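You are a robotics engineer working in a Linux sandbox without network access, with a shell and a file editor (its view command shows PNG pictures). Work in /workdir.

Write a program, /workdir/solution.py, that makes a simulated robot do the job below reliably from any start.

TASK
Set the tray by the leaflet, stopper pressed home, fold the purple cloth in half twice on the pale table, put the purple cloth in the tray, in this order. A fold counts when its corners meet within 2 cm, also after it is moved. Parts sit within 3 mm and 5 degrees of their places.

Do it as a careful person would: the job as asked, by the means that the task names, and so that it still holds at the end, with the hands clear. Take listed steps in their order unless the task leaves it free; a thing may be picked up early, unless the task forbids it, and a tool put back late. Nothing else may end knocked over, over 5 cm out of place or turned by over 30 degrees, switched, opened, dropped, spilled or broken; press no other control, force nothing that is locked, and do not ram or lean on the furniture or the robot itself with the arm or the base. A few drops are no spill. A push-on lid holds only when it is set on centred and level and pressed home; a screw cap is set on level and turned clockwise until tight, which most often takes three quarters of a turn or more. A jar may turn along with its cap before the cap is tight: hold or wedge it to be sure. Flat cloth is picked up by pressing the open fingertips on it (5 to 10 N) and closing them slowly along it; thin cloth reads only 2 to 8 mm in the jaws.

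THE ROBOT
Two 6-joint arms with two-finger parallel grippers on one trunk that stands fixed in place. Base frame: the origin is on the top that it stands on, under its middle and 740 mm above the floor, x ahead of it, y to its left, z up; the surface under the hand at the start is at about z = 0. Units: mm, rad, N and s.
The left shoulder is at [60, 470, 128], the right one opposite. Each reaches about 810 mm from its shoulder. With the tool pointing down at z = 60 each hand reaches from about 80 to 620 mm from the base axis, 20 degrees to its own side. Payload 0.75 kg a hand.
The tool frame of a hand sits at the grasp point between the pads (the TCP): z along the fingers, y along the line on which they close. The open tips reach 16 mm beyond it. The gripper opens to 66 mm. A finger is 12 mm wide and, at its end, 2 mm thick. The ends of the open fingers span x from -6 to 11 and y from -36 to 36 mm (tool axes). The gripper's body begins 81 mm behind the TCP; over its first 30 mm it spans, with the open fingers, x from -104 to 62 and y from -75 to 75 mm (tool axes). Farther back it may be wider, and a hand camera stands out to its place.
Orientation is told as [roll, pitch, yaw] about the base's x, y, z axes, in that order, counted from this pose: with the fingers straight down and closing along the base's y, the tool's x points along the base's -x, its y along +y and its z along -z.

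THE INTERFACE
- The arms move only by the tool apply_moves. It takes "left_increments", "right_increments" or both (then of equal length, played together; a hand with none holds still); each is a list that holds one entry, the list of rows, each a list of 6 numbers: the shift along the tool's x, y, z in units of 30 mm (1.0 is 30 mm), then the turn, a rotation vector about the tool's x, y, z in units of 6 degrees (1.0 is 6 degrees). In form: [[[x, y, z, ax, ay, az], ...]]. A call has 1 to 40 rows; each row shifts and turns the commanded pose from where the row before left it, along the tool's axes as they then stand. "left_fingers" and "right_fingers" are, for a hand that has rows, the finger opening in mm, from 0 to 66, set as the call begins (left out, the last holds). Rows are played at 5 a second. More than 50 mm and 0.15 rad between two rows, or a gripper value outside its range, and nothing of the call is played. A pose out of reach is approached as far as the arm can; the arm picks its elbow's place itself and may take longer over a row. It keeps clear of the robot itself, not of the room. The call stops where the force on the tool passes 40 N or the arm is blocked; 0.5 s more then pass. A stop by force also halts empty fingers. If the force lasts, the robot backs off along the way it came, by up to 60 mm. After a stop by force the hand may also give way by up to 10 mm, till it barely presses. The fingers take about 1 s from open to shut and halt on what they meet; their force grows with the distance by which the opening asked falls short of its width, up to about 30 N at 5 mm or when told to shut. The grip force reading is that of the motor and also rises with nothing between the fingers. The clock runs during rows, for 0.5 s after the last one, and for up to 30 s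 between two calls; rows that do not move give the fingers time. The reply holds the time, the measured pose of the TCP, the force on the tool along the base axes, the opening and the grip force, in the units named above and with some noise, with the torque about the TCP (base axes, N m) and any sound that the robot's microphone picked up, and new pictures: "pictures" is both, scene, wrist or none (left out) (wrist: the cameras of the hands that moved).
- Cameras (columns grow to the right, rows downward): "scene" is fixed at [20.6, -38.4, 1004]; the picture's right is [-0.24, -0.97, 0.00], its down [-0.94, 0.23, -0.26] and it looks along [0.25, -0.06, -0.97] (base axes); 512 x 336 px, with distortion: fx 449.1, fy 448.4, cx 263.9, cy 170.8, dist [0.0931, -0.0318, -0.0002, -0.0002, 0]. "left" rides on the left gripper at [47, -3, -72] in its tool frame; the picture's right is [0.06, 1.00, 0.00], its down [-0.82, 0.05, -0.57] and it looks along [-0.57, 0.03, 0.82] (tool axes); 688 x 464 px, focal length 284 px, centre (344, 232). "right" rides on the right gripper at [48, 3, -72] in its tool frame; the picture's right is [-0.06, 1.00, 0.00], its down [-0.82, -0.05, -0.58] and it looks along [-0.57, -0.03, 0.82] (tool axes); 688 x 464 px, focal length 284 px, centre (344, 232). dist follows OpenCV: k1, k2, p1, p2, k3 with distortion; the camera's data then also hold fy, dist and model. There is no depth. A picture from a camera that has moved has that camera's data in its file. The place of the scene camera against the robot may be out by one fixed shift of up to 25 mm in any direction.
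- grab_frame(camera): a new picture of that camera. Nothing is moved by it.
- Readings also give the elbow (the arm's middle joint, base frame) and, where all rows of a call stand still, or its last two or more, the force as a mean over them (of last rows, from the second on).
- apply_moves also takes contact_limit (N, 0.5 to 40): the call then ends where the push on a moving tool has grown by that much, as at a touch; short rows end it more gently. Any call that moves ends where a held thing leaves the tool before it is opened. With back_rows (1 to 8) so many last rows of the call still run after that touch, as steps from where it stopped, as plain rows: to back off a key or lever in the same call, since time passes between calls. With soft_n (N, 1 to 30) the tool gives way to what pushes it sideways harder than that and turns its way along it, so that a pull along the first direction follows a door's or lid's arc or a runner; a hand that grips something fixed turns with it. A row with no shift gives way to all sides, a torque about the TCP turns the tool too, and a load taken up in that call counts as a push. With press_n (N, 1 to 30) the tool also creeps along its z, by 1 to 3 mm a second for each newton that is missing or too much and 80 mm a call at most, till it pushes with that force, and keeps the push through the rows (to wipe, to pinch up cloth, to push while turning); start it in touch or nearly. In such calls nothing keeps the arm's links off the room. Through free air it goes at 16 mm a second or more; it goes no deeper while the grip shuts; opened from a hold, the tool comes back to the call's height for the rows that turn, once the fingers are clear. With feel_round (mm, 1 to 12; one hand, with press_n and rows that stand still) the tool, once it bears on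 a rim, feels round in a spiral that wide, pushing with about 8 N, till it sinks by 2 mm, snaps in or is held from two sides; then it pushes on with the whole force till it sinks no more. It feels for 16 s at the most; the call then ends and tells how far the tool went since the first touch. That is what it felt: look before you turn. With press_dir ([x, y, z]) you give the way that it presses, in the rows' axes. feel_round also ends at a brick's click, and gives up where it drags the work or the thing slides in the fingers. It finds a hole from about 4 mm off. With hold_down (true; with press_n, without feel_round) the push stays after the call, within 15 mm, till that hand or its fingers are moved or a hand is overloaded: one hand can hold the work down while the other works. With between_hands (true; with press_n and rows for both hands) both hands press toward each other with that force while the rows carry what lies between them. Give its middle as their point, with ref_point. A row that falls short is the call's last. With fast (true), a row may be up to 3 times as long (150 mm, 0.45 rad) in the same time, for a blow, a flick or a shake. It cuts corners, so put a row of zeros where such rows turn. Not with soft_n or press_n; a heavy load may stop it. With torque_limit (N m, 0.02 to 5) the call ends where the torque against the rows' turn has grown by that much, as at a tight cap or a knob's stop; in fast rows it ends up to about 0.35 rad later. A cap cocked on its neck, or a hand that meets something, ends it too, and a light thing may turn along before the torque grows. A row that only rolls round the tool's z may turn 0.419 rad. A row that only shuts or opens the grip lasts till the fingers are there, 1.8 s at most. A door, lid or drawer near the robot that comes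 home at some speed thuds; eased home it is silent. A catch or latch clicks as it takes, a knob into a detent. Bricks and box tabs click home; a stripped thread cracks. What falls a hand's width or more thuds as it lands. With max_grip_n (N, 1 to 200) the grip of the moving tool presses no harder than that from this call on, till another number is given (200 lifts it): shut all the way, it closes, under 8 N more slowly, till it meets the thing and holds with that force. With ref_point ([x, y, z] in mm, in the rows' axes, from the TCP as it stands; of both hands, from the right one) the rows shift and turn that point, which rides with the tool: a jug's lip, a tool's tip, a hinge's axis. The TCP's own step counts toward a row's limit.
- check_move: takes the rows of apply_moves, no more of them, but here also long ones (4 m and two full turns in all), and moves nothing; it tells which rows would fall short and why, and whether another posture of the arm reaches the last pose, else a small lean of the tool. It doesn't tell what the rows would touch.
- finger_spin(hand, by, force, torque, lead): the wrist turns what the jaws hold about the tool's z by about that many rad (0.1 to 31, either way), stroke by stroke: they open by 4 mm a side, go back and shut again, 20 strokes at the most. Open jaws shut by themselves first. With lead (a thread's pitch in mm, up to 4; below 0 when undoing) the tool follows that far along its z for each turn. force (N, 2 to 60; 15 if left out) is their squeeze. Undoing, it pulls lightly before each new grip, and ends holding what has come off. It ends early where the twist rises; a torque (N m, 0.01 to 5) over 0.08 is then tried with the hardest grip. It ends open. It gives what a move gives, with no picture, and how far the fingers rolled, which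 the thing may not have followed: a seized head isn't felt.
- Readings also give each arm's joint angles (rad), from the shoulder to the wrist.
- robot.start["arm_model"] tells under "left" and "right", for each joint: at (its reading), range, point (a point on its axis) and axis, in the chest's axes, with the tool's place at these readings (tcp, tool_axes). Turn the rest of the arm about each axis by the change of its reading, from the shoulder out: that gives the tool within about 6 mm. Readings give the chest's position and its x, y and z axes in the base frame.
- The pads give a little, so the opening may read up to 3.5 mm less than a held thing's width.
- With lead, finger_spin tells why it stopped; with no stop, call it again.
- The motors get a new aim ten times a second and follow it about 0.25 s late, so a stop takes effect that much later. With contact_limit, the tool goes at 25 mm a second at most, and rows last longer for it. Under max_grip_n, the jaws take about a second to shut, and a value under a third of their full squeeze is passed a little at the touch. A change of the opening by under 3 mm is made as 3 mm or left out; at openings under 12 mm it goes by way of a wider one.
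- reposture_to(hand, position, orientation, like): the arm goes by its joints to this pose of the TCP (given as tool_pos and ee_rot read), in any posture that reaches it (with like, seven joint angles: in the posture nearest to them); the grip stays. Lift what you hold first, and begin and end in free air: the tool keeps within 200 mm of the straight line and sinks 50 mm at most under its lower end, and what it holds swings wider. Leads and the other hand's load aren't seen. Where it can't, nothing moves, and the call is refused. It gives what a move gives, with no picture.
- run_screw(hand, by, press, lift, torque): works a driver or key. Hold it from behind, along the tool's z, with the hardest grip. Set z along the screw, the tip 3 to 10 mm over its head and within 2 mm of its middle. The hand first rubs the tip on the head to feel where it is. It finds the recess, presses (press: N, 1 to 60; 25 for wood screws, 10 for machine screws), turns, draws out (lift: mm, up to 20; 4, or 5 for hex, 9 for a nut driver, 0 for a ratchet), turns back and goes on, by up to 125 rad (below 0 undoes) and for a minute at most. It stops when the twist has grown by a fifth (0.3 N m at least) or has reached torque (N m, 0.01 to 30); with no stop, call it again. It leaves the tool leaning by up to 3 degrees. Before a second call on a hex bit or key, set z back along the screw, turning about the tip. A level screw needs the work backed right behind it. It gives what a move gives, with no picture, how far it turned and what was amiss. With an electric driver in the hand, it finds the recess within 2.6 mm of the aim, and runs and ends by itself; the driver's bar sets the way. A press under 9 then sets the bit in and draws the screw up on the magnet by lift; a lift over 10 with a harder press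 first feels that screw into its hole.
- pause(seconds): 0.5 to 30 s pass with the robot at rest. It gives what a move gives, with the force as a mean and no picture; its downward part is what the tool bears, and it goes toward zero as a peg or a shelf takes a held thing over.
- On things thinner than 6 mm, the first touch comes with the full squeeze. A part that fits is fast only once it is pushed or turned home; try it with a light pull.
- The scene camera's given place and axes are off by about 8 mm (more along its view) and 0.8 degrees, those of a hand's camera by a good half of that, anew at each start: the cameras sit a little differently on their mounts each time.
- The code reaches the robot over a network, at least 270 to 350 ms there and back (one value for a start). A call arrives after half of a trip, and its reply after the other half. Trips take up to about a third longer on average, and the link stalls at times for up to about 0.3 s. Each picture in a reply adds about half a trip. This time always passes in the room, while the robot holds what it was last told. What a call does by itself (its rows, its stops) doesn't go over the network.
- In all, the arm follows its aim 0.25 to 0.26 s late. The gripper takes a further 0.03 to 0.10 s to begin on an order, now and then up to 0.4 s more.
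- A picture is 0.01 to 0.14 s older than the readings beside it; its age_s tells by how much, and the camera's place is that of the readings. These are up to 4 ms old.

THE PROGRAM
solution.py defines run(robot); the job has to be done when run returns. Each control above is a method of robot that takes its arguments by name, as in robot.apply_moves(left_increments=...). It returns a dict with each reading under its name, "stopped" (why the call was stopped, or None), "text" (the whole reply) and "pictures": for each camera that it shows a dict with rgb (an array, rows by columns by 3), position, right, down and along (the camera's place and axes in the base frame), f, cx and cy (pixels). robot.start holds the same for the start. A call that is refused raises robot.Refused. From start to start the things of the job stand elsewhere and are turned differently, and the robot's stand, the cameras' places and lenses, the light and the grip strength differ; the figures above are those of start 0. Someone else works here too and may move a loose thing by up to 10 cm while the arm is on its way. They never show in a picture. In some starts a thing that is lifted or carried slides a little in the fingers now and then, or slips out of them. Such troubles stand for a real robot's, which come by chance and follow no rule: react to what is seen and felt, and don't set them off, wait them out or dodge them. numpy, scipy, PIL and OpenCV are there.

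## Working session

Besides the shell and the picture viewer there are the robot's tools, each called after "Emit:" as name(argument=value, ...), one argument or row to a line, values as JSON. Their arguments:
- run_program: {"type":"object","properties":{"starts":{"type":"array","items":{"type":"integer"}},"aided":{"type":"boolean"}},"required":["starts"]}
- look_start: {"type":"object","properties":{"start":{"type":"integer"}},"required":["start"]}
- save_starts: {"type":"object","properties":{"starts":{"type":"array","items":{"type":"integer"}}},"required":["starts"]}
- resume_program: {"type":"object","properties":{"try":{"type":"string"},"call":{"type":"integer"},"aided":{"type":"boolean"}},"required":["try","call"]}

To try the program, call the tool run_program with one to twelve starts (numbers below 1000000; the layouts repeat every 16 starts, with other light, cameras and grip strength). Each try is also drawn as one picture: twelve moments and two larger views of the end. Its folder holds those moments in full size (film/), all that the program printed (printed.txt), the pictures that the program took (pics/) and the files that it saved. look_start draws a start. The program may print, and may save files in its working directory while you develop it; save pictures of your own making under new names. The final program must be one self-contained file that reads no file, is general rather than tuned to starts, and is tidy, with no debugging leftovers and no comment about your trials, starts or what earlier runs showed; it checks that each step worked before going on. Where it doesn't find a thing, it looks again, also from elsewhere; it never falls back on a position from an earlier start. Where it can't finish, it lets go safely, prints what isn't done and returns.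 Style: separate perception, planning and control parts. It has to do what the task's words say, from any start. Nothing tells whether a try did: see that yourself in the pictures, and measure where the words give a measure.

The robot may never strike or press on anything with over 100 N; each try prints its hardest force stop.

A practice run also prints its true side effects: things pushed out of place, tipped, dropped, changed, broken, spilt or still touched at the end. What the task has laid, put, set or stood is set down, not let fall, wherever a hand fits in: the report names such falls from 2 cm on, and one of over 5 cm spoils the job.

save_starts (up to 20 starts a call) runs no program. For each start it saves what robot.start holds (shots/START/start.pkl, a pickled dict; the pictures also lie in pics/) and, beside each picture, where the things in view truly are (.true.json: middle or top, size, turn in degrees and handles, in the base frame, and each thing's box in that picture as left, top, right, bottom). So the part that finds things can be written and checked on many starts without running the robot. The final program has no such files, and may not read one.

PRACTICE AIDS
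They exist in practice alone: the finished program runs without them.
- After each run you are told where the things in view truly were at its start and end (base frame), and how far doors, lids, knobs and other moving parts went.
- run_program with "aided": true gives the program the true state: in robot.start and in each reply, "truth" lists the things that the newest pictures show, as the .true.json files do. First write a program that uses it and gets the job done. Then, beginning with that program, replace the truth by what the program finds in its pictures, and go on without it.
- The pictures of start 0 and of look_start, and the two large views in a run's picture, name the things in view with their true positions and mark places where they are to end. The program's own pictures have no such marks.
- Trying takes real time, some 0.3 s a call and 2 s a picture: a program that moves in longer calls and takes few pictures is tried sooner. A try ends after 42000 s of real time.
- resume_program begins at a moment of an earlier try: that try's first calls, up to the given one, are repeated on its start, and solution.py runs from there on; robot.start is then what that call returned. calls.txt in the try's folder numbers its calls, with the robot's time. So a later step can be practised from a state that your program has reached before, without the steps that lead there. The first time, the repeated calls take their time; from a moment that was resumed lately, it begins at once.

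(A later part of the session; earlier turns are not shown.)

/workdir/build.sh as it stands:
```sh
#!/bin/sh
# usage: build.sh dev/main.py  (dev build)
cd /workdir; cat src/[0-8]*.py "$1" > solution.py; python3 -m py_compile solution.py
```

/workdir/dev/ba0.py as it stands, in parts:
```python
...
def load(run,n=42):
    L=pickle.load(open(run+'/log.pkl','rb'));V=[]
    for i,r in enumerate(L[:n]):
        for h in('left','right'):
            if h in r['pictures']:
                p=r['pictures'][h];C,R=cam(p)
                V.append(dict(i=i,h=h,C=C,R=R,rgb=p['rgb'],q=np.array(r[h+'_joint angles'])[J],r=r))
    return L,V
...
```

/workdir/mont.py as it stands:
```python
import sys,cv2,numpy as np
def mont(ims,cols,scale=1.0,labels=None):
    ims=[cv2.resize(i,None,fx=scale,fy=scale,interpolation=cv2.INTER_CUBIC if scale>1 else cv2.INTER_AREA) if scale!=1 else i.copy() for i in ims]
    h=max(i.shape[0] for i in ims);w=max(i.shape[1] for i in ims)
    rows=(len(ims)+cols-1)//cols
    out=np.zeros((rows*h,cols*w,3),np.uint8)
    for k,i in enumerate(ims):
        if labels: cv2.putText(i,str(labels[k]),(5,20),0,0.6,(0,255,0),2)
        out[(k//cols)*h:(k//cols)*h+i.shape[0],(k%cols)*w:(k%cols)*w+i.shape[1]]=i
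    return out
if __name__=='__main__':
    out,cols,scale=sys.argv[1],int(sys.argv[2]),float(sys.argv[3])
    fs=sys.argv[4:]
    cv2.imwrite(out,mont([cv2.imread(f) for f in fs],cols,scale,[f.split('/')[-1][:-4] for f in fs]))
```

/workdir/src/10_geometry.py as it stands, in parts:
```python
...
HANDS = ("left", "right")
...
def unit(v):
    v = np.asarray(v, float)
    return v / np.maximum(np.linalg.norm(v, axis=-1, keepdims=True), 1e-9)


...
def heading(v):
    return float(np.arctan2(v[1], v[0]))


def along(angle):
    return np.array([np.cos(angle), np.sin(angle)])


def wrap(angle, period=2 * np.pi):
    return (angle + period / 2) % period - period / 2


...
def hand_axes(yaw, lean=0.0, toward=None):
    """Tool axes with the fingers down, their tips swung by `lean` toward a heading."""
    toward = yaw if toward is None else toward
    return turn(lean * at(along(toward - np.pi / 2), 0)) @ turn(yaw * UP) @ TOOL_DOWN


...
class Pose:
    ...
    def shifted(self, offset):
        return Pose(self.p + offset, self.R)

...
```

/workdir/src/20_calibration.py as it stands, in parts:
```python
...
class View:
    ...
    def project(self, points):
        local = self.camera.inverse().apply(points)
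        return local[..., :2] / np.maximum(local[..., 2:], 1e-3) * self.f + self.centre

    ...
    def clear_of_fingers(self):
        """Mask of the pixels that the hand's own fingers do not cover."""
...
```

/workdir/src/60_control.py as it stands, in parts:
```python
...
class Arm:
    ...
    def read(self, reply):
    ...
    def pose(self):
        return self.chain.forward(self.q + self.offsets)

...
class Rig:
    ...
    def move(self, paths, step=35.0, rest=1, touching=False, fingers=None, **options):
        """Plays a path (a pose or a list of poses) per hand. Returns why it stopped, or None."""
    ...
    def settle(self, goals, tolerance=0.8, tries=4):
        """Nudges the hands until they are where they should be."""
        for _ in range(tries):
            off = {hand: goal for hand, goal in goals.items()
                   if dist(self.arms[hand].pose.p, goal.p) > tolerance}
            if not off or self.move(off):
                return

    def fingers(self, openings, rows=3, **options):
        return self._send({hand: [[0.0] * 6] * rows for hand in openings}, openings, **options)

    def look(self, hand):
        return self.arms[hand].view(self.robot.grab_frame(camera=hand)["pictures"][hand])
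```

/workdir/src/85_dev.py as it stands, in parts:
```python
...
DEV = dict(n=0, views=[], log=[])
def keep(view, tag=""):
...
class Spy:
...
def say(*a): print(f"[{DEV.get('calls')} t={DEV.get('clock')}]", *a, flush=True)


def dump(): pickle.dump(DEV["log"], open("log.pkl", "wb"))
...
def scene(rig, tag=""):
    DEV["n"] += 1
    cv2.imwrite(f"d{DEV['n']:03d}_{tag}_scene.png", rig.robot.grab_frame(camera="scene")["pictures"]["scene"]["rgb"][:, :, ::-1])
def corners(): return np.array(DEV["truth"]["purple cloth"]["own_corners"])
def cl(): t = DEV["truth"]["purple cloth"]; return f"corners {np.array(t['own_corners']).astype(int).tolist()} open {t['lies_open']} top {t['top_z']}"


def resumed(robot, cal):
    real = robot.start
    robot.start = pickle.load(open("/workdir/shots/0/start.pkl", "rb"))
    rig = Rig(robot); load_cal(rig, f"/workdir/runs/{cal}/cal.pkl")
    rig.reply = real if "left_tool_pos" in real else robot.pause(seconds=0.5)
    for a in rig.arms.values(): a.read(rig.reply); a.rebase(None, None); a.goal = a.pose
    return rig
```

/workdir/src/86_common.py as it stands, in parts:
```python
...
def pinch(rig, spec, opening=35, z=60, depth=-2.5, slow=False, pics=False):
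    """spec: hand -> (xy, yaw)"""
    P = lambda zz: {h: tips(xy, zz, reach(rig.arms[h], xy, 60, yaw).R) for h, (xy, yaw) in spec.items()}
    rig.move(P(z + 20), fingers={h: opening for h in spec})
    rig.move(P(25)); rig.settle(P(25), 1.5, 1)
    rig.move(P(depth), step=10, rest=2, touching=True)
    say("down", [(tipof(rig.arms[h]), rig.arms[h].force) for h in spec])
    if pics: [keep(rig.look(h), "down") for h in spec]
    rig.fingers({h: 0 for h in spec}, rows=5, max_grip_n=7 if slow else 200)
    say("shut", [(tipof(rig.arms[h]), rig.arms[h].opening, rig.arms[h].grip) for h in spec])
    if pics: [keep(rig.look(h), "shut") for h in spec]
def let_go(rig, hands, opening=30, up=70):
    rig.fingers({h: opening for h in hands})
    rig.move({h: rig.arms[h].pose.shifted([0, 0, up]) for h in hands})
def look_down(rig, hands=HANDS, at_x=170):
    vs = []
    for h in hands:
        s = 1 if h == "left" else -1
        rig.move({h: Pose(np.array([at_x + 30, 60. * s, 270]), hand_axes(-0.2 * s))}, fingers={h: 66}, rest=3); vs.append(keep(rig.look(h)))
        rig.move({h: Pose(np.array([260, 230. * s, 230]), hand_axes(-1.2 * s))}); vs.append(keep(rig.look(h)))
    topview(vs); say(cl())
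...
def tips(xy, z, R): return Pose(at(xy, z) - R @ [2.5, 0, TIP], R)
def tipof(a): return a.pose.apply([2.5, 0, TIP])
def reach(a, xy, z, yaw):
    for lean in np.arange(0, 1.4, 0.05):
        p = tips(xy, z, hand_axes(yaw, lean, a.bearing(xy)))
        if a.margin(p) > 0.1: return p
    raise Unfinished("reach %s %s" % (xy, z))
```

```bash
cd /workdir && cat > dev/e5.py <<'E'
def run(robot):
    robot = Spy(robot); rig = resumed(robot, "005_start11"); L, Rr = rig.arms["left"], rig.arms["right"]
    xy, yaw = np.array([211, -62]) + 17 * along(0.2), 0.2
    P = lambda zz: {"right": tips(xy, zz, reach(Rr, xy, 60, yaw).R)}
    rig.move(P(80), fingers={"right": 26}); rig.move(P(25)); rig.settle(P(25), 1.5, 1)
    rig.move(P(-1.5), step=10, rest=2, touching=True); say(tipof(Rr), Rr.force)
    rig.fingers({"right": 0}, rows=1); print(rig.reply["text"])
    for k in range(3):
        r = robot.pause(seconds=0.5); say(r["right_opening"], r["right_finger_force"])
    keep(rig.look("right"), "shut")
    rig.move({"right": Rr.pose.shifted([0, 0, 30])}); say(Rr.opening, Rr.grip, cl()); keep(rig.look("right"), "up")
    def both(x, z, w=120, yl=-0.7, yr=2.0): return {"left": reach(L, (x, w), z, yl), "right": reach(Rr, (x, -w), z, yr)}
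    def path(ps): return {h: [p[h] for p in ps] for h in HANDS}
    rig.move(path([both(260, 150, 105, yr=1), both(200, 320, 118)]), rest=6); say(cl(), L.opening, Rr.opening); scene(rig); keep(rig.look("left")); keep(rig.look("right"))
    rig.move(path([both(140, 280), both(140, 255), both(250, 125), both(400, 8)]), step=22); say(cl()); scene(rig)
    let_go(rig, HANDS); 
    rig.move({"right": Pose(np.array([260, -230., 230]), hand_axes(1.2))}); look_down(rig)
E
./build.sh dev/e5.py
```

```text
(no output)
```

Emit:
resume_program(
  try="008_start11",
  call=55,
  aided=true,
)

```text
start 11: the program ran to its end; ended at 169 s after 27 calls; force stops 0; side effects: none; picture: runs/011_start11/film.png
truly, at the start (base frame, mm): compress tray middle [328.0, -339.0, 11.0], turned -98.0 degrees; teal flask middle [430.0, 79.0, 36.0], turned -140.0 degrees; dipping bowl middle [225.0, 319.0, 29.0], turned -139.0 degrees; cork stopper middle [318.0, 284.0, 21.0], turned -85.0 degrees; purple cloth middle [321.0, 78.0, 18.0], its own corners [[363.0, 110.0, 1.0], [337.0, -11.0, 1.0], [326.0, 122.0, 30.0], [320.0, 204.0, 3.0]], 24% lying open; pale table top [335.0, -10.0, 0.0], turned -90.0 degrees; tray top [334.0, -294.0, 8.0], turned -98.0 degrees; small board middle [308.0, 284.0, 10.0], turned -85.0 degrees; leaflet middle [611.0, -11.0, 133.0], turned -89.0 degrees; yellow t-shirt middle [323.0, 495.0, 35.0], its own corners (two of the hem, then the upper outer ends) [[262.0, 493.0, 2.0], [320.0, 498.0, 1.0], [357.0, 402.0, 1.0], [280.0, 566.0, 1.0]], the middle of its top edge [407.0, 481.0, 2.0], 19% lying open
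truly, at the end (base frame, mm): compress tray middle [328.0, -339.0, 11.0], turned -98.0 degrees; teal flask middle [475.0, 331.0, 36.0], turned -141.0 degrees; dipping bowl middle [225.0, 319.0, 29.0], turned -139.0 degrees; cork stopper middle [318.0, 284.0, 21.0], turned -85.0 degrees; purple cloth middle [237.0, 117.0, 17.0], its own corners [[173.0, 149.0, 19.0], [186.0, 6.0, 1.0], [224.0, 196.0, 1.0], [400.0, 126.0, 7.0]], 39% lying open; pale table top [335.0, -10.0, 0.0], turned -90.0 degrees; tray top [334.0, -294.0, 8.0], turned -98.0 degrees; small board middle [308.0, 284.0, 10.0], turned -85.0 degrees; yellow t-shirt middle [323.0, 495.0, 35.0], its own corners (two of the hem, then the upper outer ends) [[262.0, 493.0, 2.0], [320.0, 498.0, 1.0], [357.0, 402.0, 1.0], [280.0, 566.0, 1.0]], the middle of its top edge [407.0, 481.0, 2.0], 19% lying open; leaflet middle [611.0, -11.0, 133.0], turned -89.0 degrees
[3 t=127.5] [229.1 -57.7   2.6] [ 0.2  1.  11.9]
clock: 128.9
left_tool_pos: [378.2, 158.7, 31.3]
left_ee_rot: [0.117, -0.038, -0.096]
left_wrist_force: [-4.6, 4.6, 1.1]
left_mean force: [-5.19, 5.08, 1.24]
left_ft_torque: [0.13, 0.18, 0.08]
left_opening: 1.9
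left_finger_force: 10.7
left_joint angles: [0.826, 0.469, 0.0, 1.583, -0.124, 1.143, 0.785]
left_elbow: [188.0, 331.1, 369.0]
right_tool_pos: [227.3, -60.4, 19.1]
right_ee_rot: [0.017, 0.061, 0.175]
right_wrist_force: [0.3, 3.0, 13.2]
right_mean force: [1.19, 2.56, 13.42]
right_ft_torque: [-0.14, 0.09, 0.0]
right_opening: 0.0
right_finger_force: 22.6
right_joint angles: [1.155, 0.463, 0.0, 1.637, 0.07, 1.061, 0.946]
right_elbow: [136.1, -299.1, 370.1]
right joints allow a turn about the tool's z of: [2.094, -4.014]
chest position: [-0.1, -0.0, 128.1]
chest axes: [[1.0, 0.0, 0.0001], [0.0, 1.0, 0.0], [-0.0001, 0.0, 1.0]]
[5 t=130.3] 0.0 22.7
[6 t=131.6] 0.0 22.6
[7 t=133.0] 0.0 23.4
[9 t=135.0] 0.0 22.8 corners [[192, 29, 1], [411, -95, 1], [209, -61, 1], [373, 157, 23]] open 0.47 top 34.0
[11 t=140.8] corners [[193, 174, 71], [142, 15, 1], [248, 192, 83], [202, 120, 321]] open 0.21 top 327.0 2.3 0.0
[15 t=148.1] corners [[175, 147, 20], [186, 6, 1], [224, 196, 1], [393, 123, 8]] open 0.38 top 64.0
[27 t=168.3] corners [[173, 149, 19], [186, 6, 1], [224, 196, 1], [400, 126, 7]] open 0.39 top 59.0
```

```bash
cd /workdir; python3 mont.py v/a.png 2 0.8 runs/011_start11/d001* runs/011_start11/d002*
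```

```text
(no output)
```

View /workdir/v/a.png

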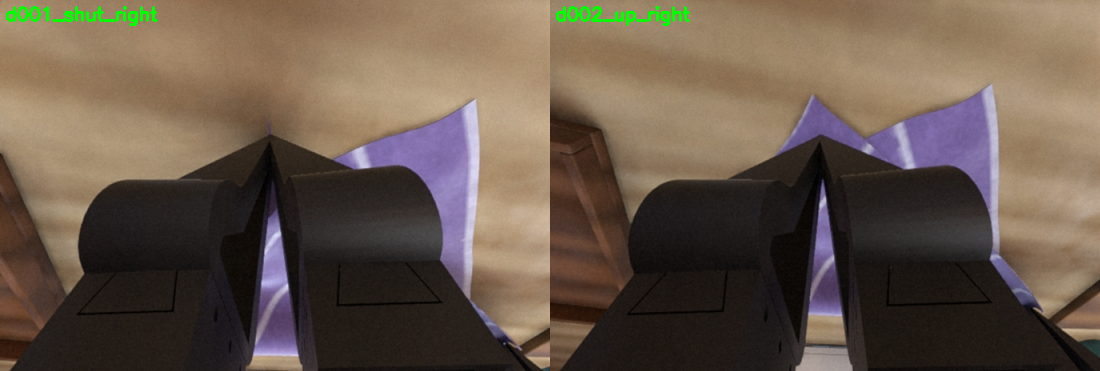

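```bash
cd /workdir && ls shots/0/pics && python3 mont.py v/a.png 4 0.5 $(for s in $(seq 0 15); do ls shots/$s/pics/*left.png; done)
```

```text
000_left.json
000_left.png
000_left.true.json
000_right.json
000_right.png
000_right.true.json
000_scene.json
000_scene.png
000_scene.true.json
```

View /workdir/v/a.png

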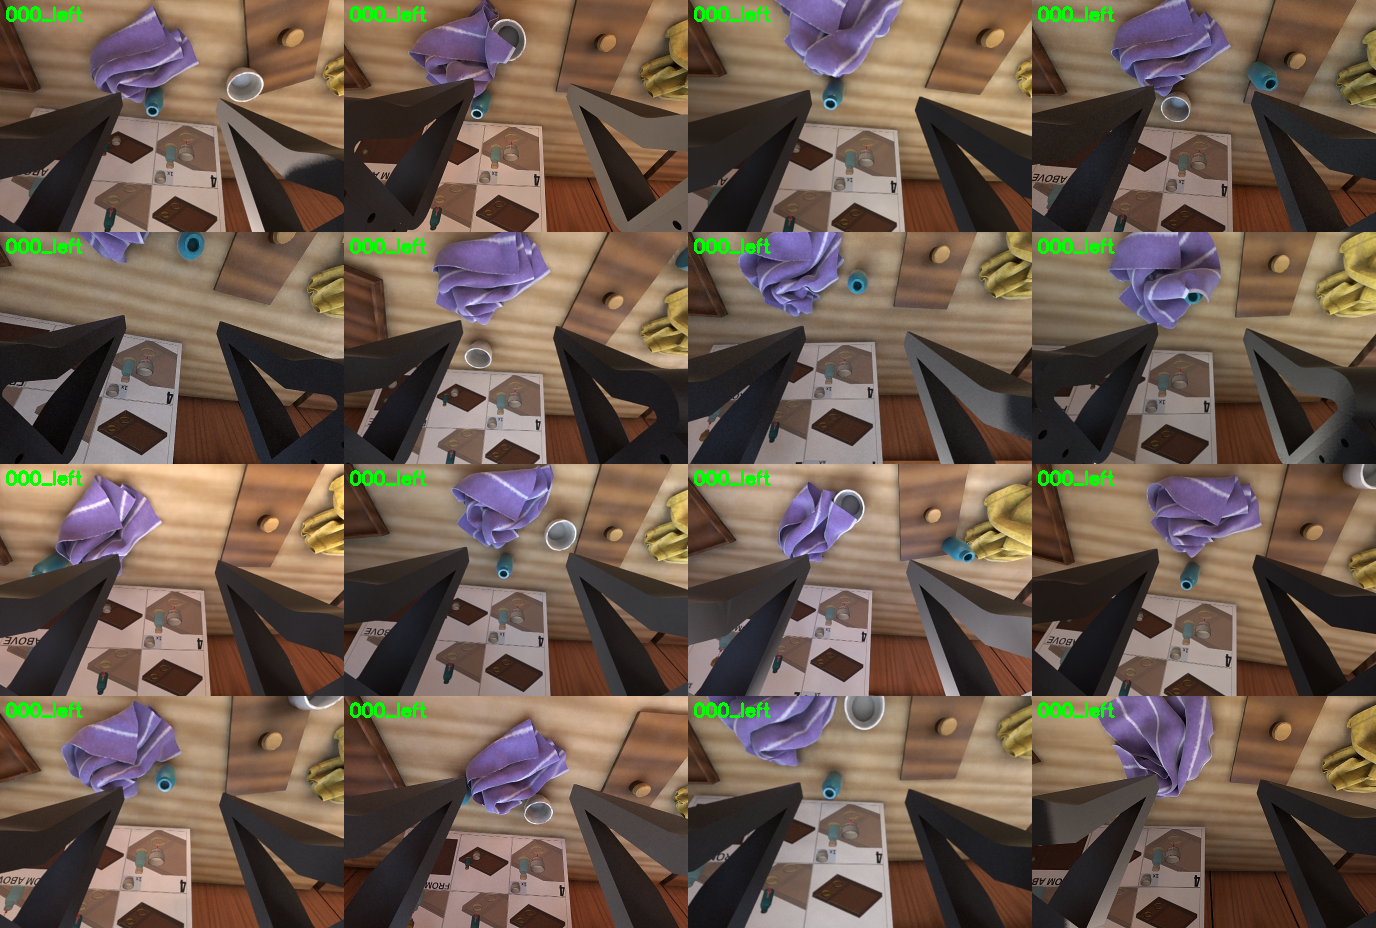

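```bash
cd /workdir && cat > dev/col.py <<'E'
import pickle, numpy as np, cv2
tiles=[]
for s in range(16):
    st=pickle.load(open(f'shots/{s}/start.pkl','rb'))
    H=np.zeros((170,170))
    for h in ('left','right'):
        im=cv2.GaussianBlur(st['pictures'][h]['rgb'].astype(np.float32),(0,0),0.8)[:230]+4
        u=np.log(im[...,0]/im[...,1]); v=np.log(im[...,2]/im[...,1]); ok=im.max(2)>60
        H+=np.histogram2d(-v[ok],u[ok],170,[[-1,1],[-1,1]])[0]
        w=ok&(v<-0.12)&(im.max(2)>110); p=ok&(v>0.2)&(u>-0.05)
        print(s,h,'wood',np.round([np.median(u[w]),np.median(v[w])],2),'purple',np.round([np.median(u[p]),np.median(v[p])],2) if p.sum() else None,end=' | ')
    print()
    t=cv2.applyColorMap((np.log1p(H)/np.log1p(H.max())*255).astype(np.uint8),cv2.COLORMAP_JET); t=cv2.resize(t,None,fx=2,fy=2,interpolation=0)
    cv2.line(t,(170,0),(170,340),(255,255,255)); cv2.line(t,(0,170),(340,170),(255,255,255)); tiles.append(t)
cv2.imwrite('v/a.png',np.vstack([np.hstack(tiles[i:i+4]) for i in (0,4)]))
E
python3 dev/col.py
```

```text
0 left wood [ 0.23 -0.27] purple [0.22 0.39] | 0 right wood [ 0.23 -0.24] purple [0.23 0.36] | 
1 left wood [ 0.26 -0.31] purple [0.25 0.37] | 1 right wood [ 0.22 -0.28] purple [0.18 0.37] | 
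2 left wood [ 0.17 -0.27] purple [0.17 0.39] | 2 right wood [ 0.17 -0.21] purple [0.14 0.39] | 
3 left wood [ 0.16 -0.22] purple [0.18 0.44] | 3 right wood [ 0.15 -0.23] purple [0.17 0.41] | 
4 left wood [ 0.13 -0.19] purple [0.1  0.47] | 4 right wood [ 0.11 -0.19] purple [0.07 0.45] | 
5 left wood [ 0.18 -0.23] purple [0.18 0.44] | 5 right wood [ 0.19 -0.23] purple [0.16 0.38] | 
6 left wood [ 0.15 -0.19] purple [0.12 0.47] | 6 right wood [ 0.19 -0.2 ] purple [0.14 0.42] | 
7 left wood [ 0.13 -0.24] purple [0.12 0.43] | 7 right wood [ 0.13 -0.19] purple [0.1  0.43] | 
8 left wood [ 0.22 -0.26] purple [0.21 0.39] | 8 right wood [ 0.27 -0.28] purple [0.29 0.37] | 
9 left wood [ 0.16 -0.2 ] purple [0.14 0.46] | 9 right wood [ 0.15 -0.14] purple [0.09 0.43] | 
10 left wood [ 0.16 -0.18] purple [0.14 0.46] | 10 right wood [ 0.17 -0.16] purple [0.17 0.45] | 
11 left wood [ 0.2  -0.25] purple [0.21 0.42] | 11 right wood [ 0.16 -0.23] purple [0.14 0.4 ] | 
12 left wood [ 0.19 -0.23] purple [0.19 0.4 ] | 12 right wood [ 0.19 -0.26] purple [0.19 0.39] | 
13 left wood [ 0.2  -0.19] purple [0.21 0.45] | 13 right wood [ 0.2  -0.18] purple [0.17 0.43] | 
14 left wood [ 0.16 -0.22] purple [0.14 0.41] | 14 right wood [ 0.17 -0.22] purple [0.15 0.4 ] | 
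15 left wood [ 0.2  -0.28] purple [0.19 0.4 ] | 15 right wood [ 0.18 -0.25] purple [0.18 0.42] | 
```

View /workdir/v/a.png

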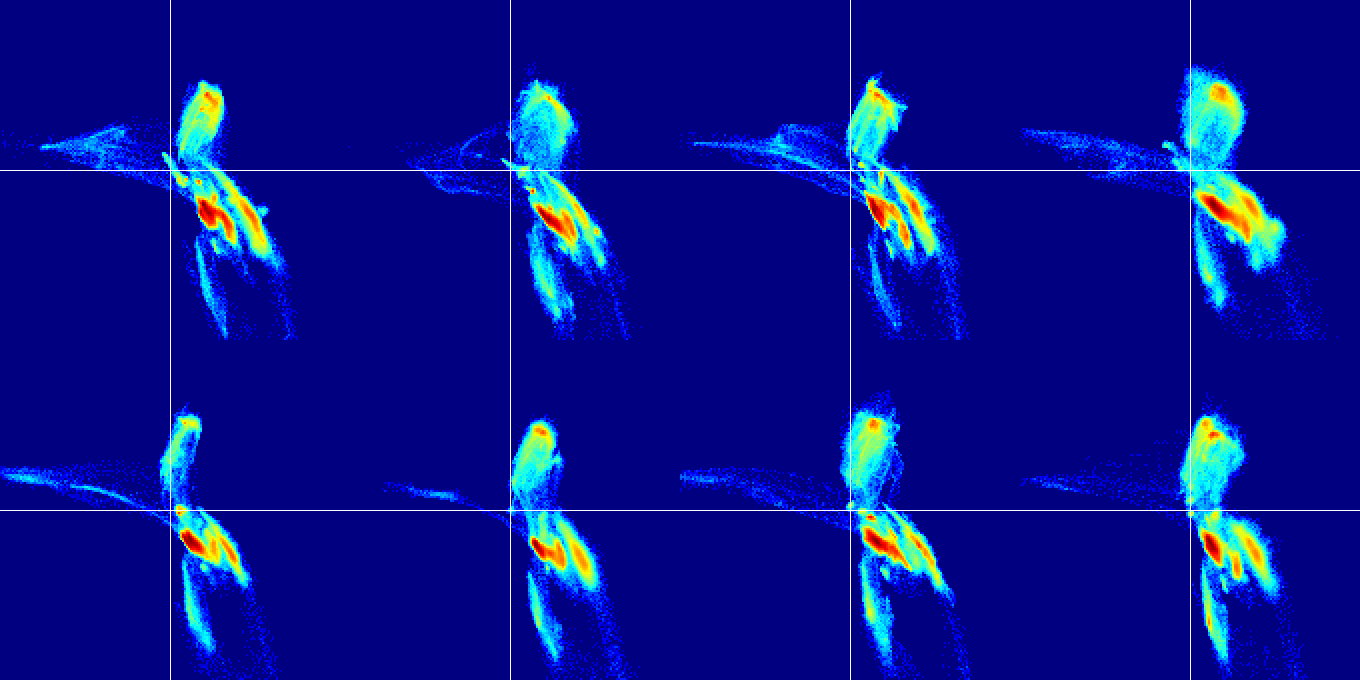

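```bash
cd /workdir && cat > src/30_cloth_seeing.py <<'E'
# =============================================================================
# Perception: the cloth
# =============================================================================

def tints(rgb):
    """Log ratios of red and of blue to green, and the brightness, for each pixel."""
    smooth = cv2.GaussianBlur(rgb.astype(np.float32), (0, 0), 0.7) + 4
    red, green, blue = np.moveaxis(smooth, -1, 0)
    return np.log(red / green), np.log(blue / green), smooth.max(-1)


def grown(mask, radius):
    return ndimage.distance_transform_edt(~mask) <= radius if mask.any() else mask


def cloth_pixels(view):
    """Masks of the purple cloth with its white stripes, and of bare wood."""
    red, blue, light = tints(view.rgb)
    clear = view.clear_of_fingers()
    purple = ndimage.binary_opening((blue > 0.24) & (red > -0.12) & (light > 45) & clear,
                                    iterations=2)
    cloth = grown(purple, 12) & (blue > 0.0) & (red > -0.15) & clear
    cloth = ndimage.binary_propagation(purple, mask=ndimage.binary_opening(cloth))
    return cloth, clear & ~cloth & (blue < -0.04) & (red > 0.04) & (light > 50)


class TopView:
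    """The cloth's outline on the table at one pixel per mm, carved from several views."""

    CORNER, SIZE = np.array([0.0, -520.0]), (600, 940)

    def __init__(self, views, level=1.5):
        grid = np.stack([*np.meshgrid(*map(np.arange, self.SIZE), indexing="ij")], -1) + self.CORNER
        grid = np.concatenate([grid, np.full(self.SIZE + (1,), level)], -1)
        cloth, bare = np.zeros(self.SIZE, np.float32), np.zeros(self.SIZE, np.float32)
        self.rgb, sharpest = np.zeros(self.SIZE + (3,), np.uint8), np.zeros(self.SIZE)
        for view in views:
            pixels = view.project(grid).astype(np.float32)
            masks = np.dstack([*cloth_pixels(view), view.clear_of_fingers()]).astype(np.float32)
            masks = cv2.remap(masks, pixels, None, cv2.INTER_LINEAR)
            weight = (view.camera.p[2] / np.sum((grid - view.camera.p) ** 2, -1) * 300) ** 2
            cloth += weight * masks[..., 0]
            bare += weight * masks[..., 1]
            better = weight * (masks[..., 2] > 0.99) > sharpest
            self.rgb[better] = cv2.remap(view.rgb, pixels, None, cv2.INTER_LINEAR)[better]
            sharpest[better] = weight[better]
        self.bare = bare > 0.6 * cloth + 1e-3
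        self.cloth = self._largest(ndimage.binary_opening((cloth > 0.01) & ~self.bare))
        contours = cv2.findContours(self.cloth.astype(np.uint8), cv2.RETR_EXTERNAL,
                                    cv2.CHAIN_APPROX_NONE)[0]
        self.outline = (max(contours, key=len)[:, 0, ::-1] + self.CORNER if contours
                        else np.zeros((0, 2)))

    @staticmethod
    def _largest(mask):
        labels, count = ndimage.label(mask)
        if not count:
            return mask
        return ndimage.binary_fill_holes(labels == np.argmax(np.bincount(labels.ravel())[1:]) + 1)

    def sample(self, image, points):
        return ndimage.map_coordinates(image.astype(np.float32),
                                       (np.asarray(points, float) - self.CORNER).T, order=1)

    def sides_at(self, point, near=6, far=35):
        """The outline's point nearest to `point` and the two directions in which it leaves."""
        k = np.argmin(np.linalg.norm(self.outline - point, axis=1))
        ring = np.roll(self.outline, -k, 0)
        return ring[0], [unit(ring[s * far] - ring[s * near]) for s in (1, -1)]
E
cat >> src/86_common.py <<'E'
def show_top(top, tag="top", marks=(), box=(40, 560, -420, 330)):
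    im = top.rgb[:, :, ::-1].copy()
    for p in (top.outline - top.CORNER).astype(int): im[p[0], p[1]] = (0, 255, 255)
    x0, x1, y0, y1 = box
    im = np.ascontiguousarray(im[x0:x1, int(y0 - top.CORNER[1]):int(y1 - top.CORNER[1])][::-1, ::-1])
    px = lambda c: (int(y1 - 1 - c[1]), int(x1 - 1 - c[0]))
    if DEV.get("truth") and "purple cloth" in DEV["truth"]:
        for k, c in enumerate(corners()):
            cv2.circle(im, px(c), 2, (0, 255, 0), -1); cv2.putText(im, f"{k}", px(c + [3, -3, 0]), 0, .45, (0, 255, 0), 1)
    for m in marks: cv2.drawMarker(im, px(m), (0, 0, 255), cv2.MARKER_TILTED_CROSS, 8)
    for x in range(100, 600, 100): cv2.putText(im, str(x), (0, x1 - x + 4), 0, .35, (0, 255, 255), 1)
    for y in range(-400, 400, 100): cv2.putText(im, str(y), (y1 - y - 12, 10), 0, .35, (0, 255, 255), 1)
    DEV["n"] += 1; cv2.imwrite(f"d{DEV['n']:03d}_{tag}.png", im)
E
cat > dev/e6.py <<'E'
def run(robot):
    robot = Spy(robot); rig = resumed(robot, "005_start11"); L, Rr = rig.arms["left"], rig.arms["right"]
    trials = [("across", 25, 36, "fast"), ("across", 25, 36, "slow"), ("across", 17, 26, "slow"), ("across", 21, 26, "fast"), ("across", 21, 20, "slow"),
              ("across", 12, 36, "slow"), ("across", 30, 24, "slow"), ("across", 30, 24, "fast"), ("hem", 14, 24, "slow"), ("hem", 14, 24, "fast"), ("hem", 10, 36, "slow"), ("hem", 20, 24, "slow"),
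              ("along", 12, 30, "slow"), ("along", 25, 24, "slow")]
    for n, (kind, d, w, mode) in enumerate(trials):
        c = corners()[2][:2]
        rig.move({"right": tips(c - [10, 0], 110, hand_axes(0.3))}, fingers={"right": 60})
        v = rig.look("right"); top = TopView([v]); _, (a, b) = top.sides_at(c); bis = unit(a + b)
        show_top(top, "t%d" % n, box=(140, 320, -150, 30))
        if kind == "across": xy, yaw = c + d * bis, heading(bis)
        elif kind == "along": xy, yaw = c + d * bis, heading(bis) + np.pi / 2
        else: xy, yaw = c + d * a + 10 * b, heading(b)
        yaw = wrap(yaw - 0.6, np.pi) + 0.6
        P = lambda zz: {"right": tips(xy, zz, hand_axes(yaw))}
        rig.move(P(22), fingers={"right": w}); rig.settle(P(22), 1.0, 2)
        rig.move(P(-1.5), step=10, rest=2, touching=True); t0 = DEV["clock"]; f0 = Rr.force[2]; off = tipof(Rr)[:2] - xy
        rig.fingers({"right": 0}, rows=1, max_grip_n=7) if mode == "slow" else rig.fingers({"right": 0}, rows=1, max_grip_n=200)
        o1, g1, t1 = Rr.opening, Rr.grip, DEV["clock"] - t0
        rig.fingers({"right": 0}, rows=2); o2, g2 = Rr.opening, Rr.grip
        stop = rig.move(P(32), step=12)
        say(kind, d, w, mode, f"f={f0:.0f} off={off} t={t1:.1f}", (o1, g1), (o2, g2), "up", (Rr.opening, Rr.grip), "corner z", corners()[2][2], stop)
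        if n < 3: keep(rig.look("right"), "up")
        rig.move(P(3), step=12); rig.fingers({"right": w}, rows=2); rig.move(P(25), step=12)
    dump()
E
./build.sh dev/e6.py
```

```text
(no output)
```

Emit:
resume_program(
  try="008_start11",
  call=55,
  aided=true,
)

```text
start 11: the program ran to its end; ended at 394 s after 162 calls; force stops 0; side effects: compress cloth is still touched; picture: runs/012_start11/film.png
truly, at the start (base frame, mm): compress tray middle [328.0, -339.0, 11.0], turned -98.0 degrees; teal flask middle [430.0, 79.0, 36.0], turned -140.0 degrees; dipping bowl middle [225.0, 319.0, 29.0], turned -139.0 degrees; cork stopper middle [318.0, 284.0, 21.0], turned -85.0 degrees; purple cloth middle [321.0, 78.0, 18.0], its own corners [[363.0, 110.0, 1.0], [337.0, -11.0, 1.0], [326.0, 122.0, 30.0], [320.0, 204.0, 3.0]], 24% lying open; pale table top [335.0, -10.0, 0.0], turned -90.0 degrees; tray top [334.0, -294.0, 8.0], turned -98.0 degrees; small board middle [308.0, 284.0, 10.0], turned -85.0 degrees; leaflet middle [611.0, -11.0, 133.0], turned -89.0 degrees; yellow t-shirt middle [323.0, 495.0, 35.0], its own corners (two of the hem, then the upper outer ends) [[262.0, 493.0, 2.0], [320.0, 498.0, 1.0], [357.0, 402.0, 1.0], [280.0, 566.0, 1.0]], the middle of its top edge [407.0, 481.0, 2.0], 19% lying open
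truly, at the end (base frame, mm): compress tray middle [328.0, -339.0, 11.0], turned -98.0 degrees; teal flask middle [475.0, 331.0, 36.0], turned -141.0 degrees; dipping bowl middle [225.0, 319.0, 29.0], turned -139.0 degrees; cork stopper middle [318.0, 284.0, 21.0], turned -85.0 degrees; purple cloth middle [299.0, 5.0, 7.0], its own corners [[187.0, 62.0, 1.0], [384.0, -111.0, 1.0], [154.0, -1.0, 1.0], [373.0, 157.0, 23.0]], 49% lying open; pale table top [335.0, -10.0, 0.0], turned -90.0 degrees; tray top [334.0, -294.0, 8.0], turned -98.0 degrees; small board middle [308.0, 284.0, 10.0], turned -85.0 degrees; leaflet middle [611.0, -11.0, 133.0], turned -89.0 degrees; yellow t-shirt middle [323.0, 495.0, 35.0], its own corners (two of the hem, then the upper outer ends) [[262.0, 493.0, 2.0], [320.0, 498.0, 1.0], [357.0, 402.0, 1.0], [280.0, 566.0, 1.0]], the middle of its top edge [407.0, 481.0, 2.0], 19% lying open
[9 t=135.1] across 25 36 fast f=13 off=[1.7 2.4] t=1.7 (1.5, 28.6) (1.5, 29.0) up (1.5, 28.8) corner z 39.0 None
[22 t=155.8] across 25 36 slow f=12 off=[0.6 0.8] t=3.3 (2.3, 5.0) (2.3, 5.9) up (1.9, 6.2) corner z 43.0 None
[34 t=174.4] across 17 26 slow f=14 off=[1.3 1.2] t=2.4 (1.9, 8.0) (1.9, 8.7) up (1.5, 8.2) corner z 42.0 None
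[46 t=191.5] across 21 26 fast f=13 off=[-0.3  1.5] t=1.5 (1.5, 29.4) (1.5, 28.8) up (1.5, 29.5) corner z 29.0 None
[56 t=207.5] across 21 20 slow f=12 off=[0.7 1. ] t=2.2 (1.5, 17.5) (1.5, 17.0) up (1.5, 16.8) corner z 29.0 None
[67 t=228.7] across 12 36 slow f=9 off=[0.5 1.5] t=5.8 (35.0, 5.0) (35.0, 5.9) up (19.4, 0.1) corner z 1.0 None
[79 t=248.3] across 30 24 slow f=9 off=[0.5 0.9] t=2.3 (2.3, 12.0) (2.3, 11.7) up (2.3, 11.2) corner z 28.0 None
[91 t=271.7] across 30 24 fast f=11 off=[1.7 2.3] t=5.9 (3.8, 4.4) (3.8, 4.1) up (1.9, 28.9) corner z 30.0 None
  [stop] 103 stopped in row 4 (right hand): the held thing left the tool; the commanded pose is now the measured one []
[103 t=290.7] hem 14 24 slow f=16 off=[-0.5 -1.3] t=2.1 (12.9, 4.6) (12.9, 4.2) up (0.0, 19.3) corner z 1.0 stopped in row 4 (right hand): the held thing left the tool; the commanded pose is now the measured one
[115 t=308.8] hem 14 24 fast f=7 off=[0.8 2.2] t=1.5 (0.0, 21.9) (0.0, 21.9) up (0.0, 22.1) corner z 1.0 None
  [stop] 125 stopped in row 4 (right hand): the held thing left the tool; the commanded pose is now the measured one []
[125 t=326.0] hem 10 36 slow f=11 off=[1.  1.1] t=3.0 (0.0, 4.0) (0.0, 4.3) up (0.0, 4.2) corner z 1.0 stopped in row 4 (right hand): the held thing left the tool; the commanded pose is now the measured one
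  [stop] 137 stopped in row 4 (right hand): the held thing left the tool; the commanded pose is now the measured one []
[137 t=345.8] hem 20 24 slow f=9 off=[1.5 3.6] t=2.3 (12.2, 5.2) (12.2, 5.4) up (0.0, 12.6) corner z 1.0 stopped in row 4 (right hand): the held thing left the tool; the commanded pose is now the measured one
[149 t=369.5] along 12 30 slow f=5 off=[-0.2 -0. ] t=5.9 (0.0, 2.4) (0.0, 2.5) up (0.0, 0.2) corner z 1.0 None
  [stop] 159 stopped in row 4 (right hand): the held thing left the tool; the commanded pose is now the measured one []
[159 t=389.0] along 25 24 slow f=11 off=[1.3 1.1] t=2.9 (0.0, 23.1) (0.0, 23.2) up (0.0, 22.9) corner z 5.0 stopped in row 4 (right hand): the held thing left the tool; the commanded pose is now the measured one
```

```bash
cd /workdir; ls runs | tail -3; python3 mont.py v/a.png 7 1 runs/012_start11/d*_t*.png; python3 mont.py v/b.png 3 0.66 runs/012_start11/d*_up*.png
```

```text
010_start11
011_start11
012_start11
```

View /workdir/v/a.png

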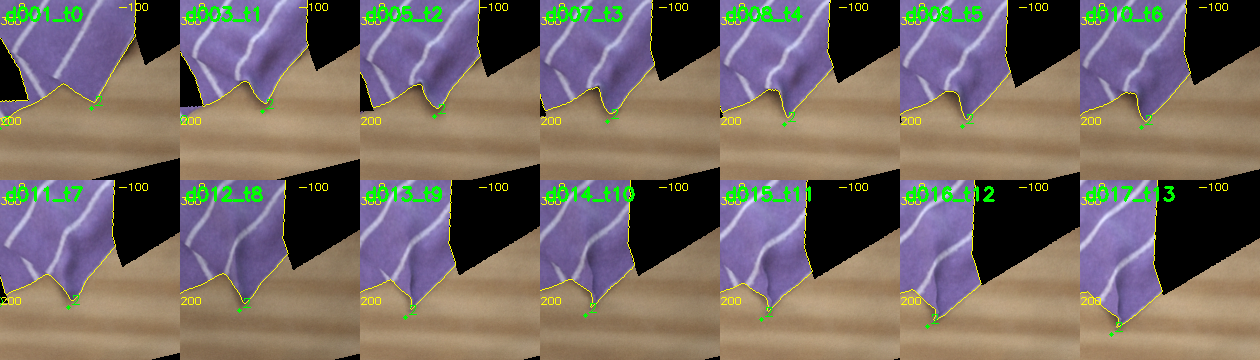

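View /workdir/v/b.png

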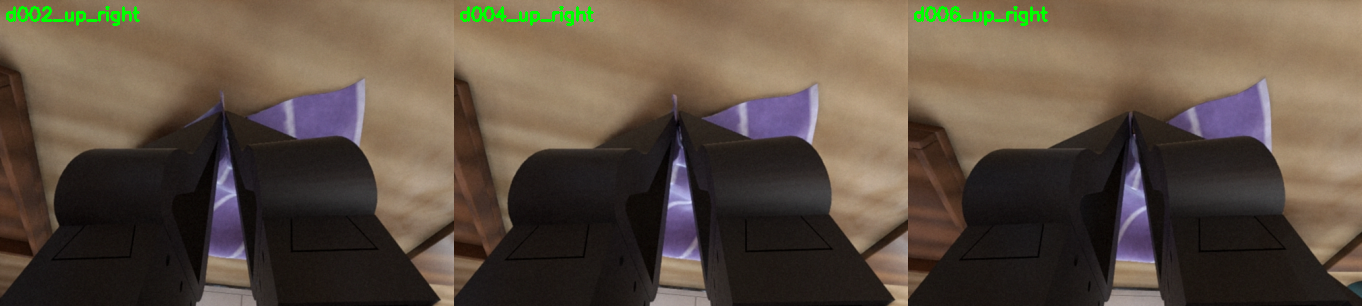

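```bash
cd /workdir
python3 - <<'E'
import re
s=open('src/86_common.py').read()
s=s.replace('rig.fingers({h: 0 for h in spec}, rows=5, max_grip_n=7 if slow else 200)','rig.fingers({h: 0 for h in spec}, rows=2)')
s+='''
def overview(rig, tag="top", yc=0):
    vs = []
    for h in HANDS:
        s = 1 if h == "left" else -1; o = HANDS[s > 0]
        rig.move({h: Pose(np.array([230, yc + 50. * s, 260]), hand_axes(-0.1 * s, 0.2, -1.2 * s)), o: Pose(np.array([260, -300. * s, 230]), hand_axes(1.2 * s))}, fingers={h: 66, o: 66}, rest=2); vs.append(keep(rig.look(h)))
        rig.move({h: Pose(np.array([350, yc + 50. * s, 230]), hand_axes(-0.1 * s, 0.35, -1.0 * s))}, rest=2); vs.append(keep(rig.look(h)))
    top = TopView(vs); show_top(top, tag); say(cl(), "area", top.cloth.sum()); return top
'''
open('src/86_common.py','w').write(s)
E
cat > dev/e7.py <<'E'
def run(robot):
    robot = Spy(robot); rig = resumed(robot, "005_start11"); L, Rr = rig.arms["left"], rig.arms["right"]
    pinch(rig, {"right": (np.array([211, -62]) + 26 * along(0.2), 0.2)}, opening=28, depth=-1.5)
    def both(x, z, w=118, yl=-0.7, yr=2.3): return {"left": reach(L, (x, w + 20), z, yl), "right": reach(Rr, (x, 20 - w), z, yr)}
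    def path(ps): return {h: [p[h] for p in ps] for h in HANDS}
    rig.move(path([both(260, 150, 105, yr=1), both(200, 320, 114)]), rest=6); say(cl(), L.opening, Rr.opening); scene(rig); keep(rig.look("left")); keep(rig.look("right"))
    rig.move(path([both(100, 290), both(110, 255), both(250, 125), both(390, 8)]), step=22); say(cl()); scene(rig)
    let_go(rig, HANDS); overview(rig)
E
./build.sh dev/e7.py
```

```text
(no output)
```

Emit:
resume_program(
  try="008_start11",
  call=55,
  aided=true,
)

```text
start 11: the program ran to its end; ended at 164 s after 20 calls; force stops 0; side effects: none; picture: runs/013_start11/film.png
truly, at the start (base frame, mm): compress tray middle [328.0, -339.0, 11.0], turned -98.0 degrees; teal flask middle [430.0, 79.0, 36.0], turned -140.0 degrees; dipping bowl middle [225.0, 319.0, 29.0], turned -139.0 degrees; cork stopper middle [318.0, 284.0, 21.0], turned -85.0 degrees; purple cloth middle [321.0, 78.0, 18.0], its own corners [[363.0, 110.0, 1.0], [337.0, -11.0, 1.0], [326.0, 122.0, 30.0], [320.0, 204.0, 3.0]], 24% lying open; pale table top [335.0, -10.0, 0.0], turned -90.0 degrees; tray top [334.0, -294.0, 8.0], turned -98.0 degrees; small board middle [308.0, 284.0, 10.0], turned -85.0 degrees; leaflet middle [611.0, -11.0, 133.0], turned -89.0 degrees; yellow t-shirt middle [323.0, 495.0, 35.0], its own corners (two of the hem, then the upper outer ends) [[262.0, 493.0, 2.0], [320.0, 498.0, 1.0], [357.0, 402.0, 1.0], [280.0, 566.0, 1.0]], the middle of its top edge [407.0, 481.0, 2.0], 19% lying open
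truly, at the end (base frame, mm): compress tray middle [328.0, -339.0, 11.0], turned -98.0 degrees; teal flask middle [475.0, 331.0, 36.0], turned -141.0 degrees; dipping bowl middle [225.0, 319.0, 29.0], turned -139.0 degrees; cork stopper middle [318.0, 284.0, 21.0], turned -85.0 degrees; purple cloth middle [259.0, 28.0, 5.0], its own corners [[156.0, 162.0, 1.0], [130.0, -120.0, 1.0], [404.0, -93.0, 21.0], [395.0, 132.0, 11.0]], 77% lying open; pale table top [335.0, -10.0, 0.0], turned -90.0 degrees; tray top [334.0, -294.0, 8.0], turned -98.0 degrees; small board middle [308.0, 284.0, 10.0], turned -85.0 degrees; yellow t-shirt middle [323.0, 495.0, 35.0], its own corners (two of the hem, then the upper outer ends) [[262.0, 493.0, 2.0], [320.0, 498.0, 1.0], [357.0, 402.0, 1.0], [280.0, 566.0, 1.0]], the middle of its top edge [407.0, 481.0, 2.0], 19% lying open; leaflet middle [611.0, -11.0, 133.0], turned -89.0 degrees
[3 t=127.4] down [(array([237.8, -55.8,   2.8]), array([ 0.6,  0.5, 10.8]))]
[4 t=133.5] shut [(array([237.5, -53.9,   2.9]), 4.9, 2.9)]
[5 t=139.2] corners [[210, 167, 63], [134, -96, 64], [207, -101, 329], [202, 134, 320]] open 0.17 top 329.0 2.3 1.9
[9 t=146.9] corners [[156, 162, 1], [126, -119, 1], [396, -102, 18], [383, 137, 9]] open 0.74 top 36.0
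[20 t=163.4] corners [[156, 162, 1], [130, -120, 1], [404, -93, 21], [395, 132, 11]] open 0.77 top 35.0 area 54542
```

```bash
cd /workdir; ls runs/013_start11; python3 mont.py v/a.png 2 1 runs/013_start11/d*top.png runs/013_start11/d001*scene.png runs/013_start11/d004*scene.png runs/013_start11/d005*
```

```text
calls.txt
d001__scene.png
d002__left.png
d003__right.png
d004__scene.png
d005__left.png
d006__left.png
d007__right.png
d008__right.png
d009_top.png
film
film.png
pics
printed.txt
solution.py
views.pkl
```

View /workdir/v/a.png

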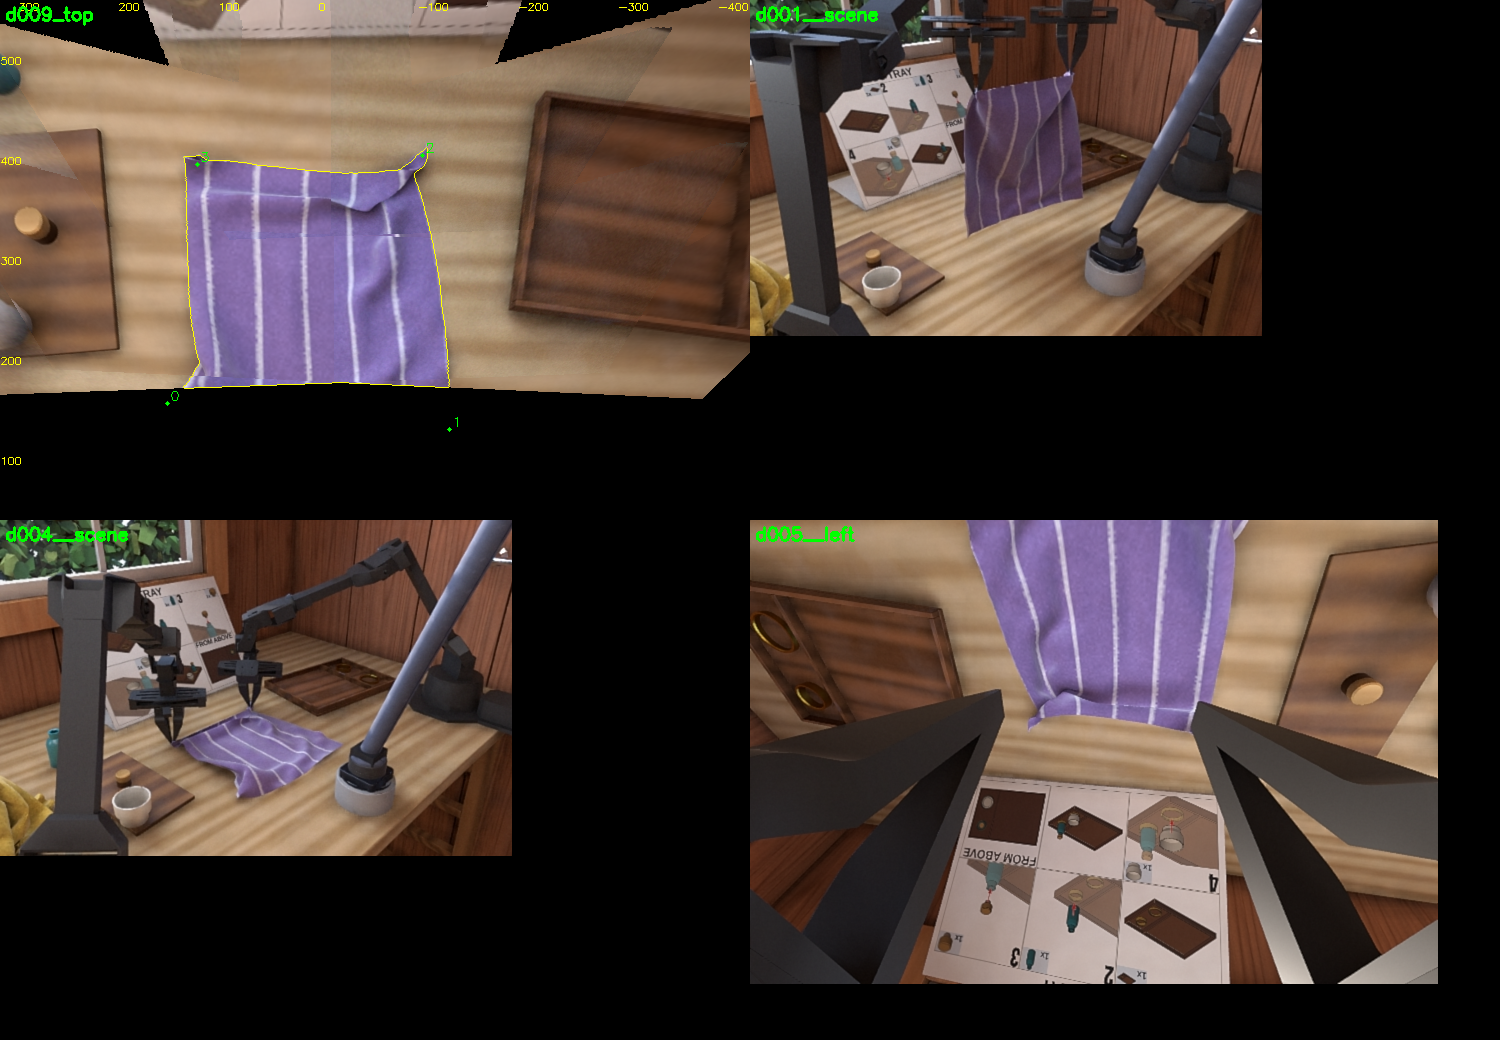

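```bash
cd /workdir && python3 - <<'E'
import cv2,numpy as np
a=cv2.imread('runs/013_start11/d004__scene.png')[100:260,110:310]; b=cv2.imread('runs/010_start11/pics/000_scene.png')[0:160,130:330]
f=lambda i:(255*(cv2.resize(i,None,fx=3.4,fy=3.4,interpolation=cv2.INTER_CUBIC)/255.)**0.6).astype(np.uint8)
cv2.imwrite('v/a.png',np.hstack([f(a),f(b)]))
E
python3 mont.py v/b.png 4 0.66 $(for s in 0 1 2 3 4 5 6 7; do ls shots/$s/pics/*scene.png; done)
```

```text
(no output)
```

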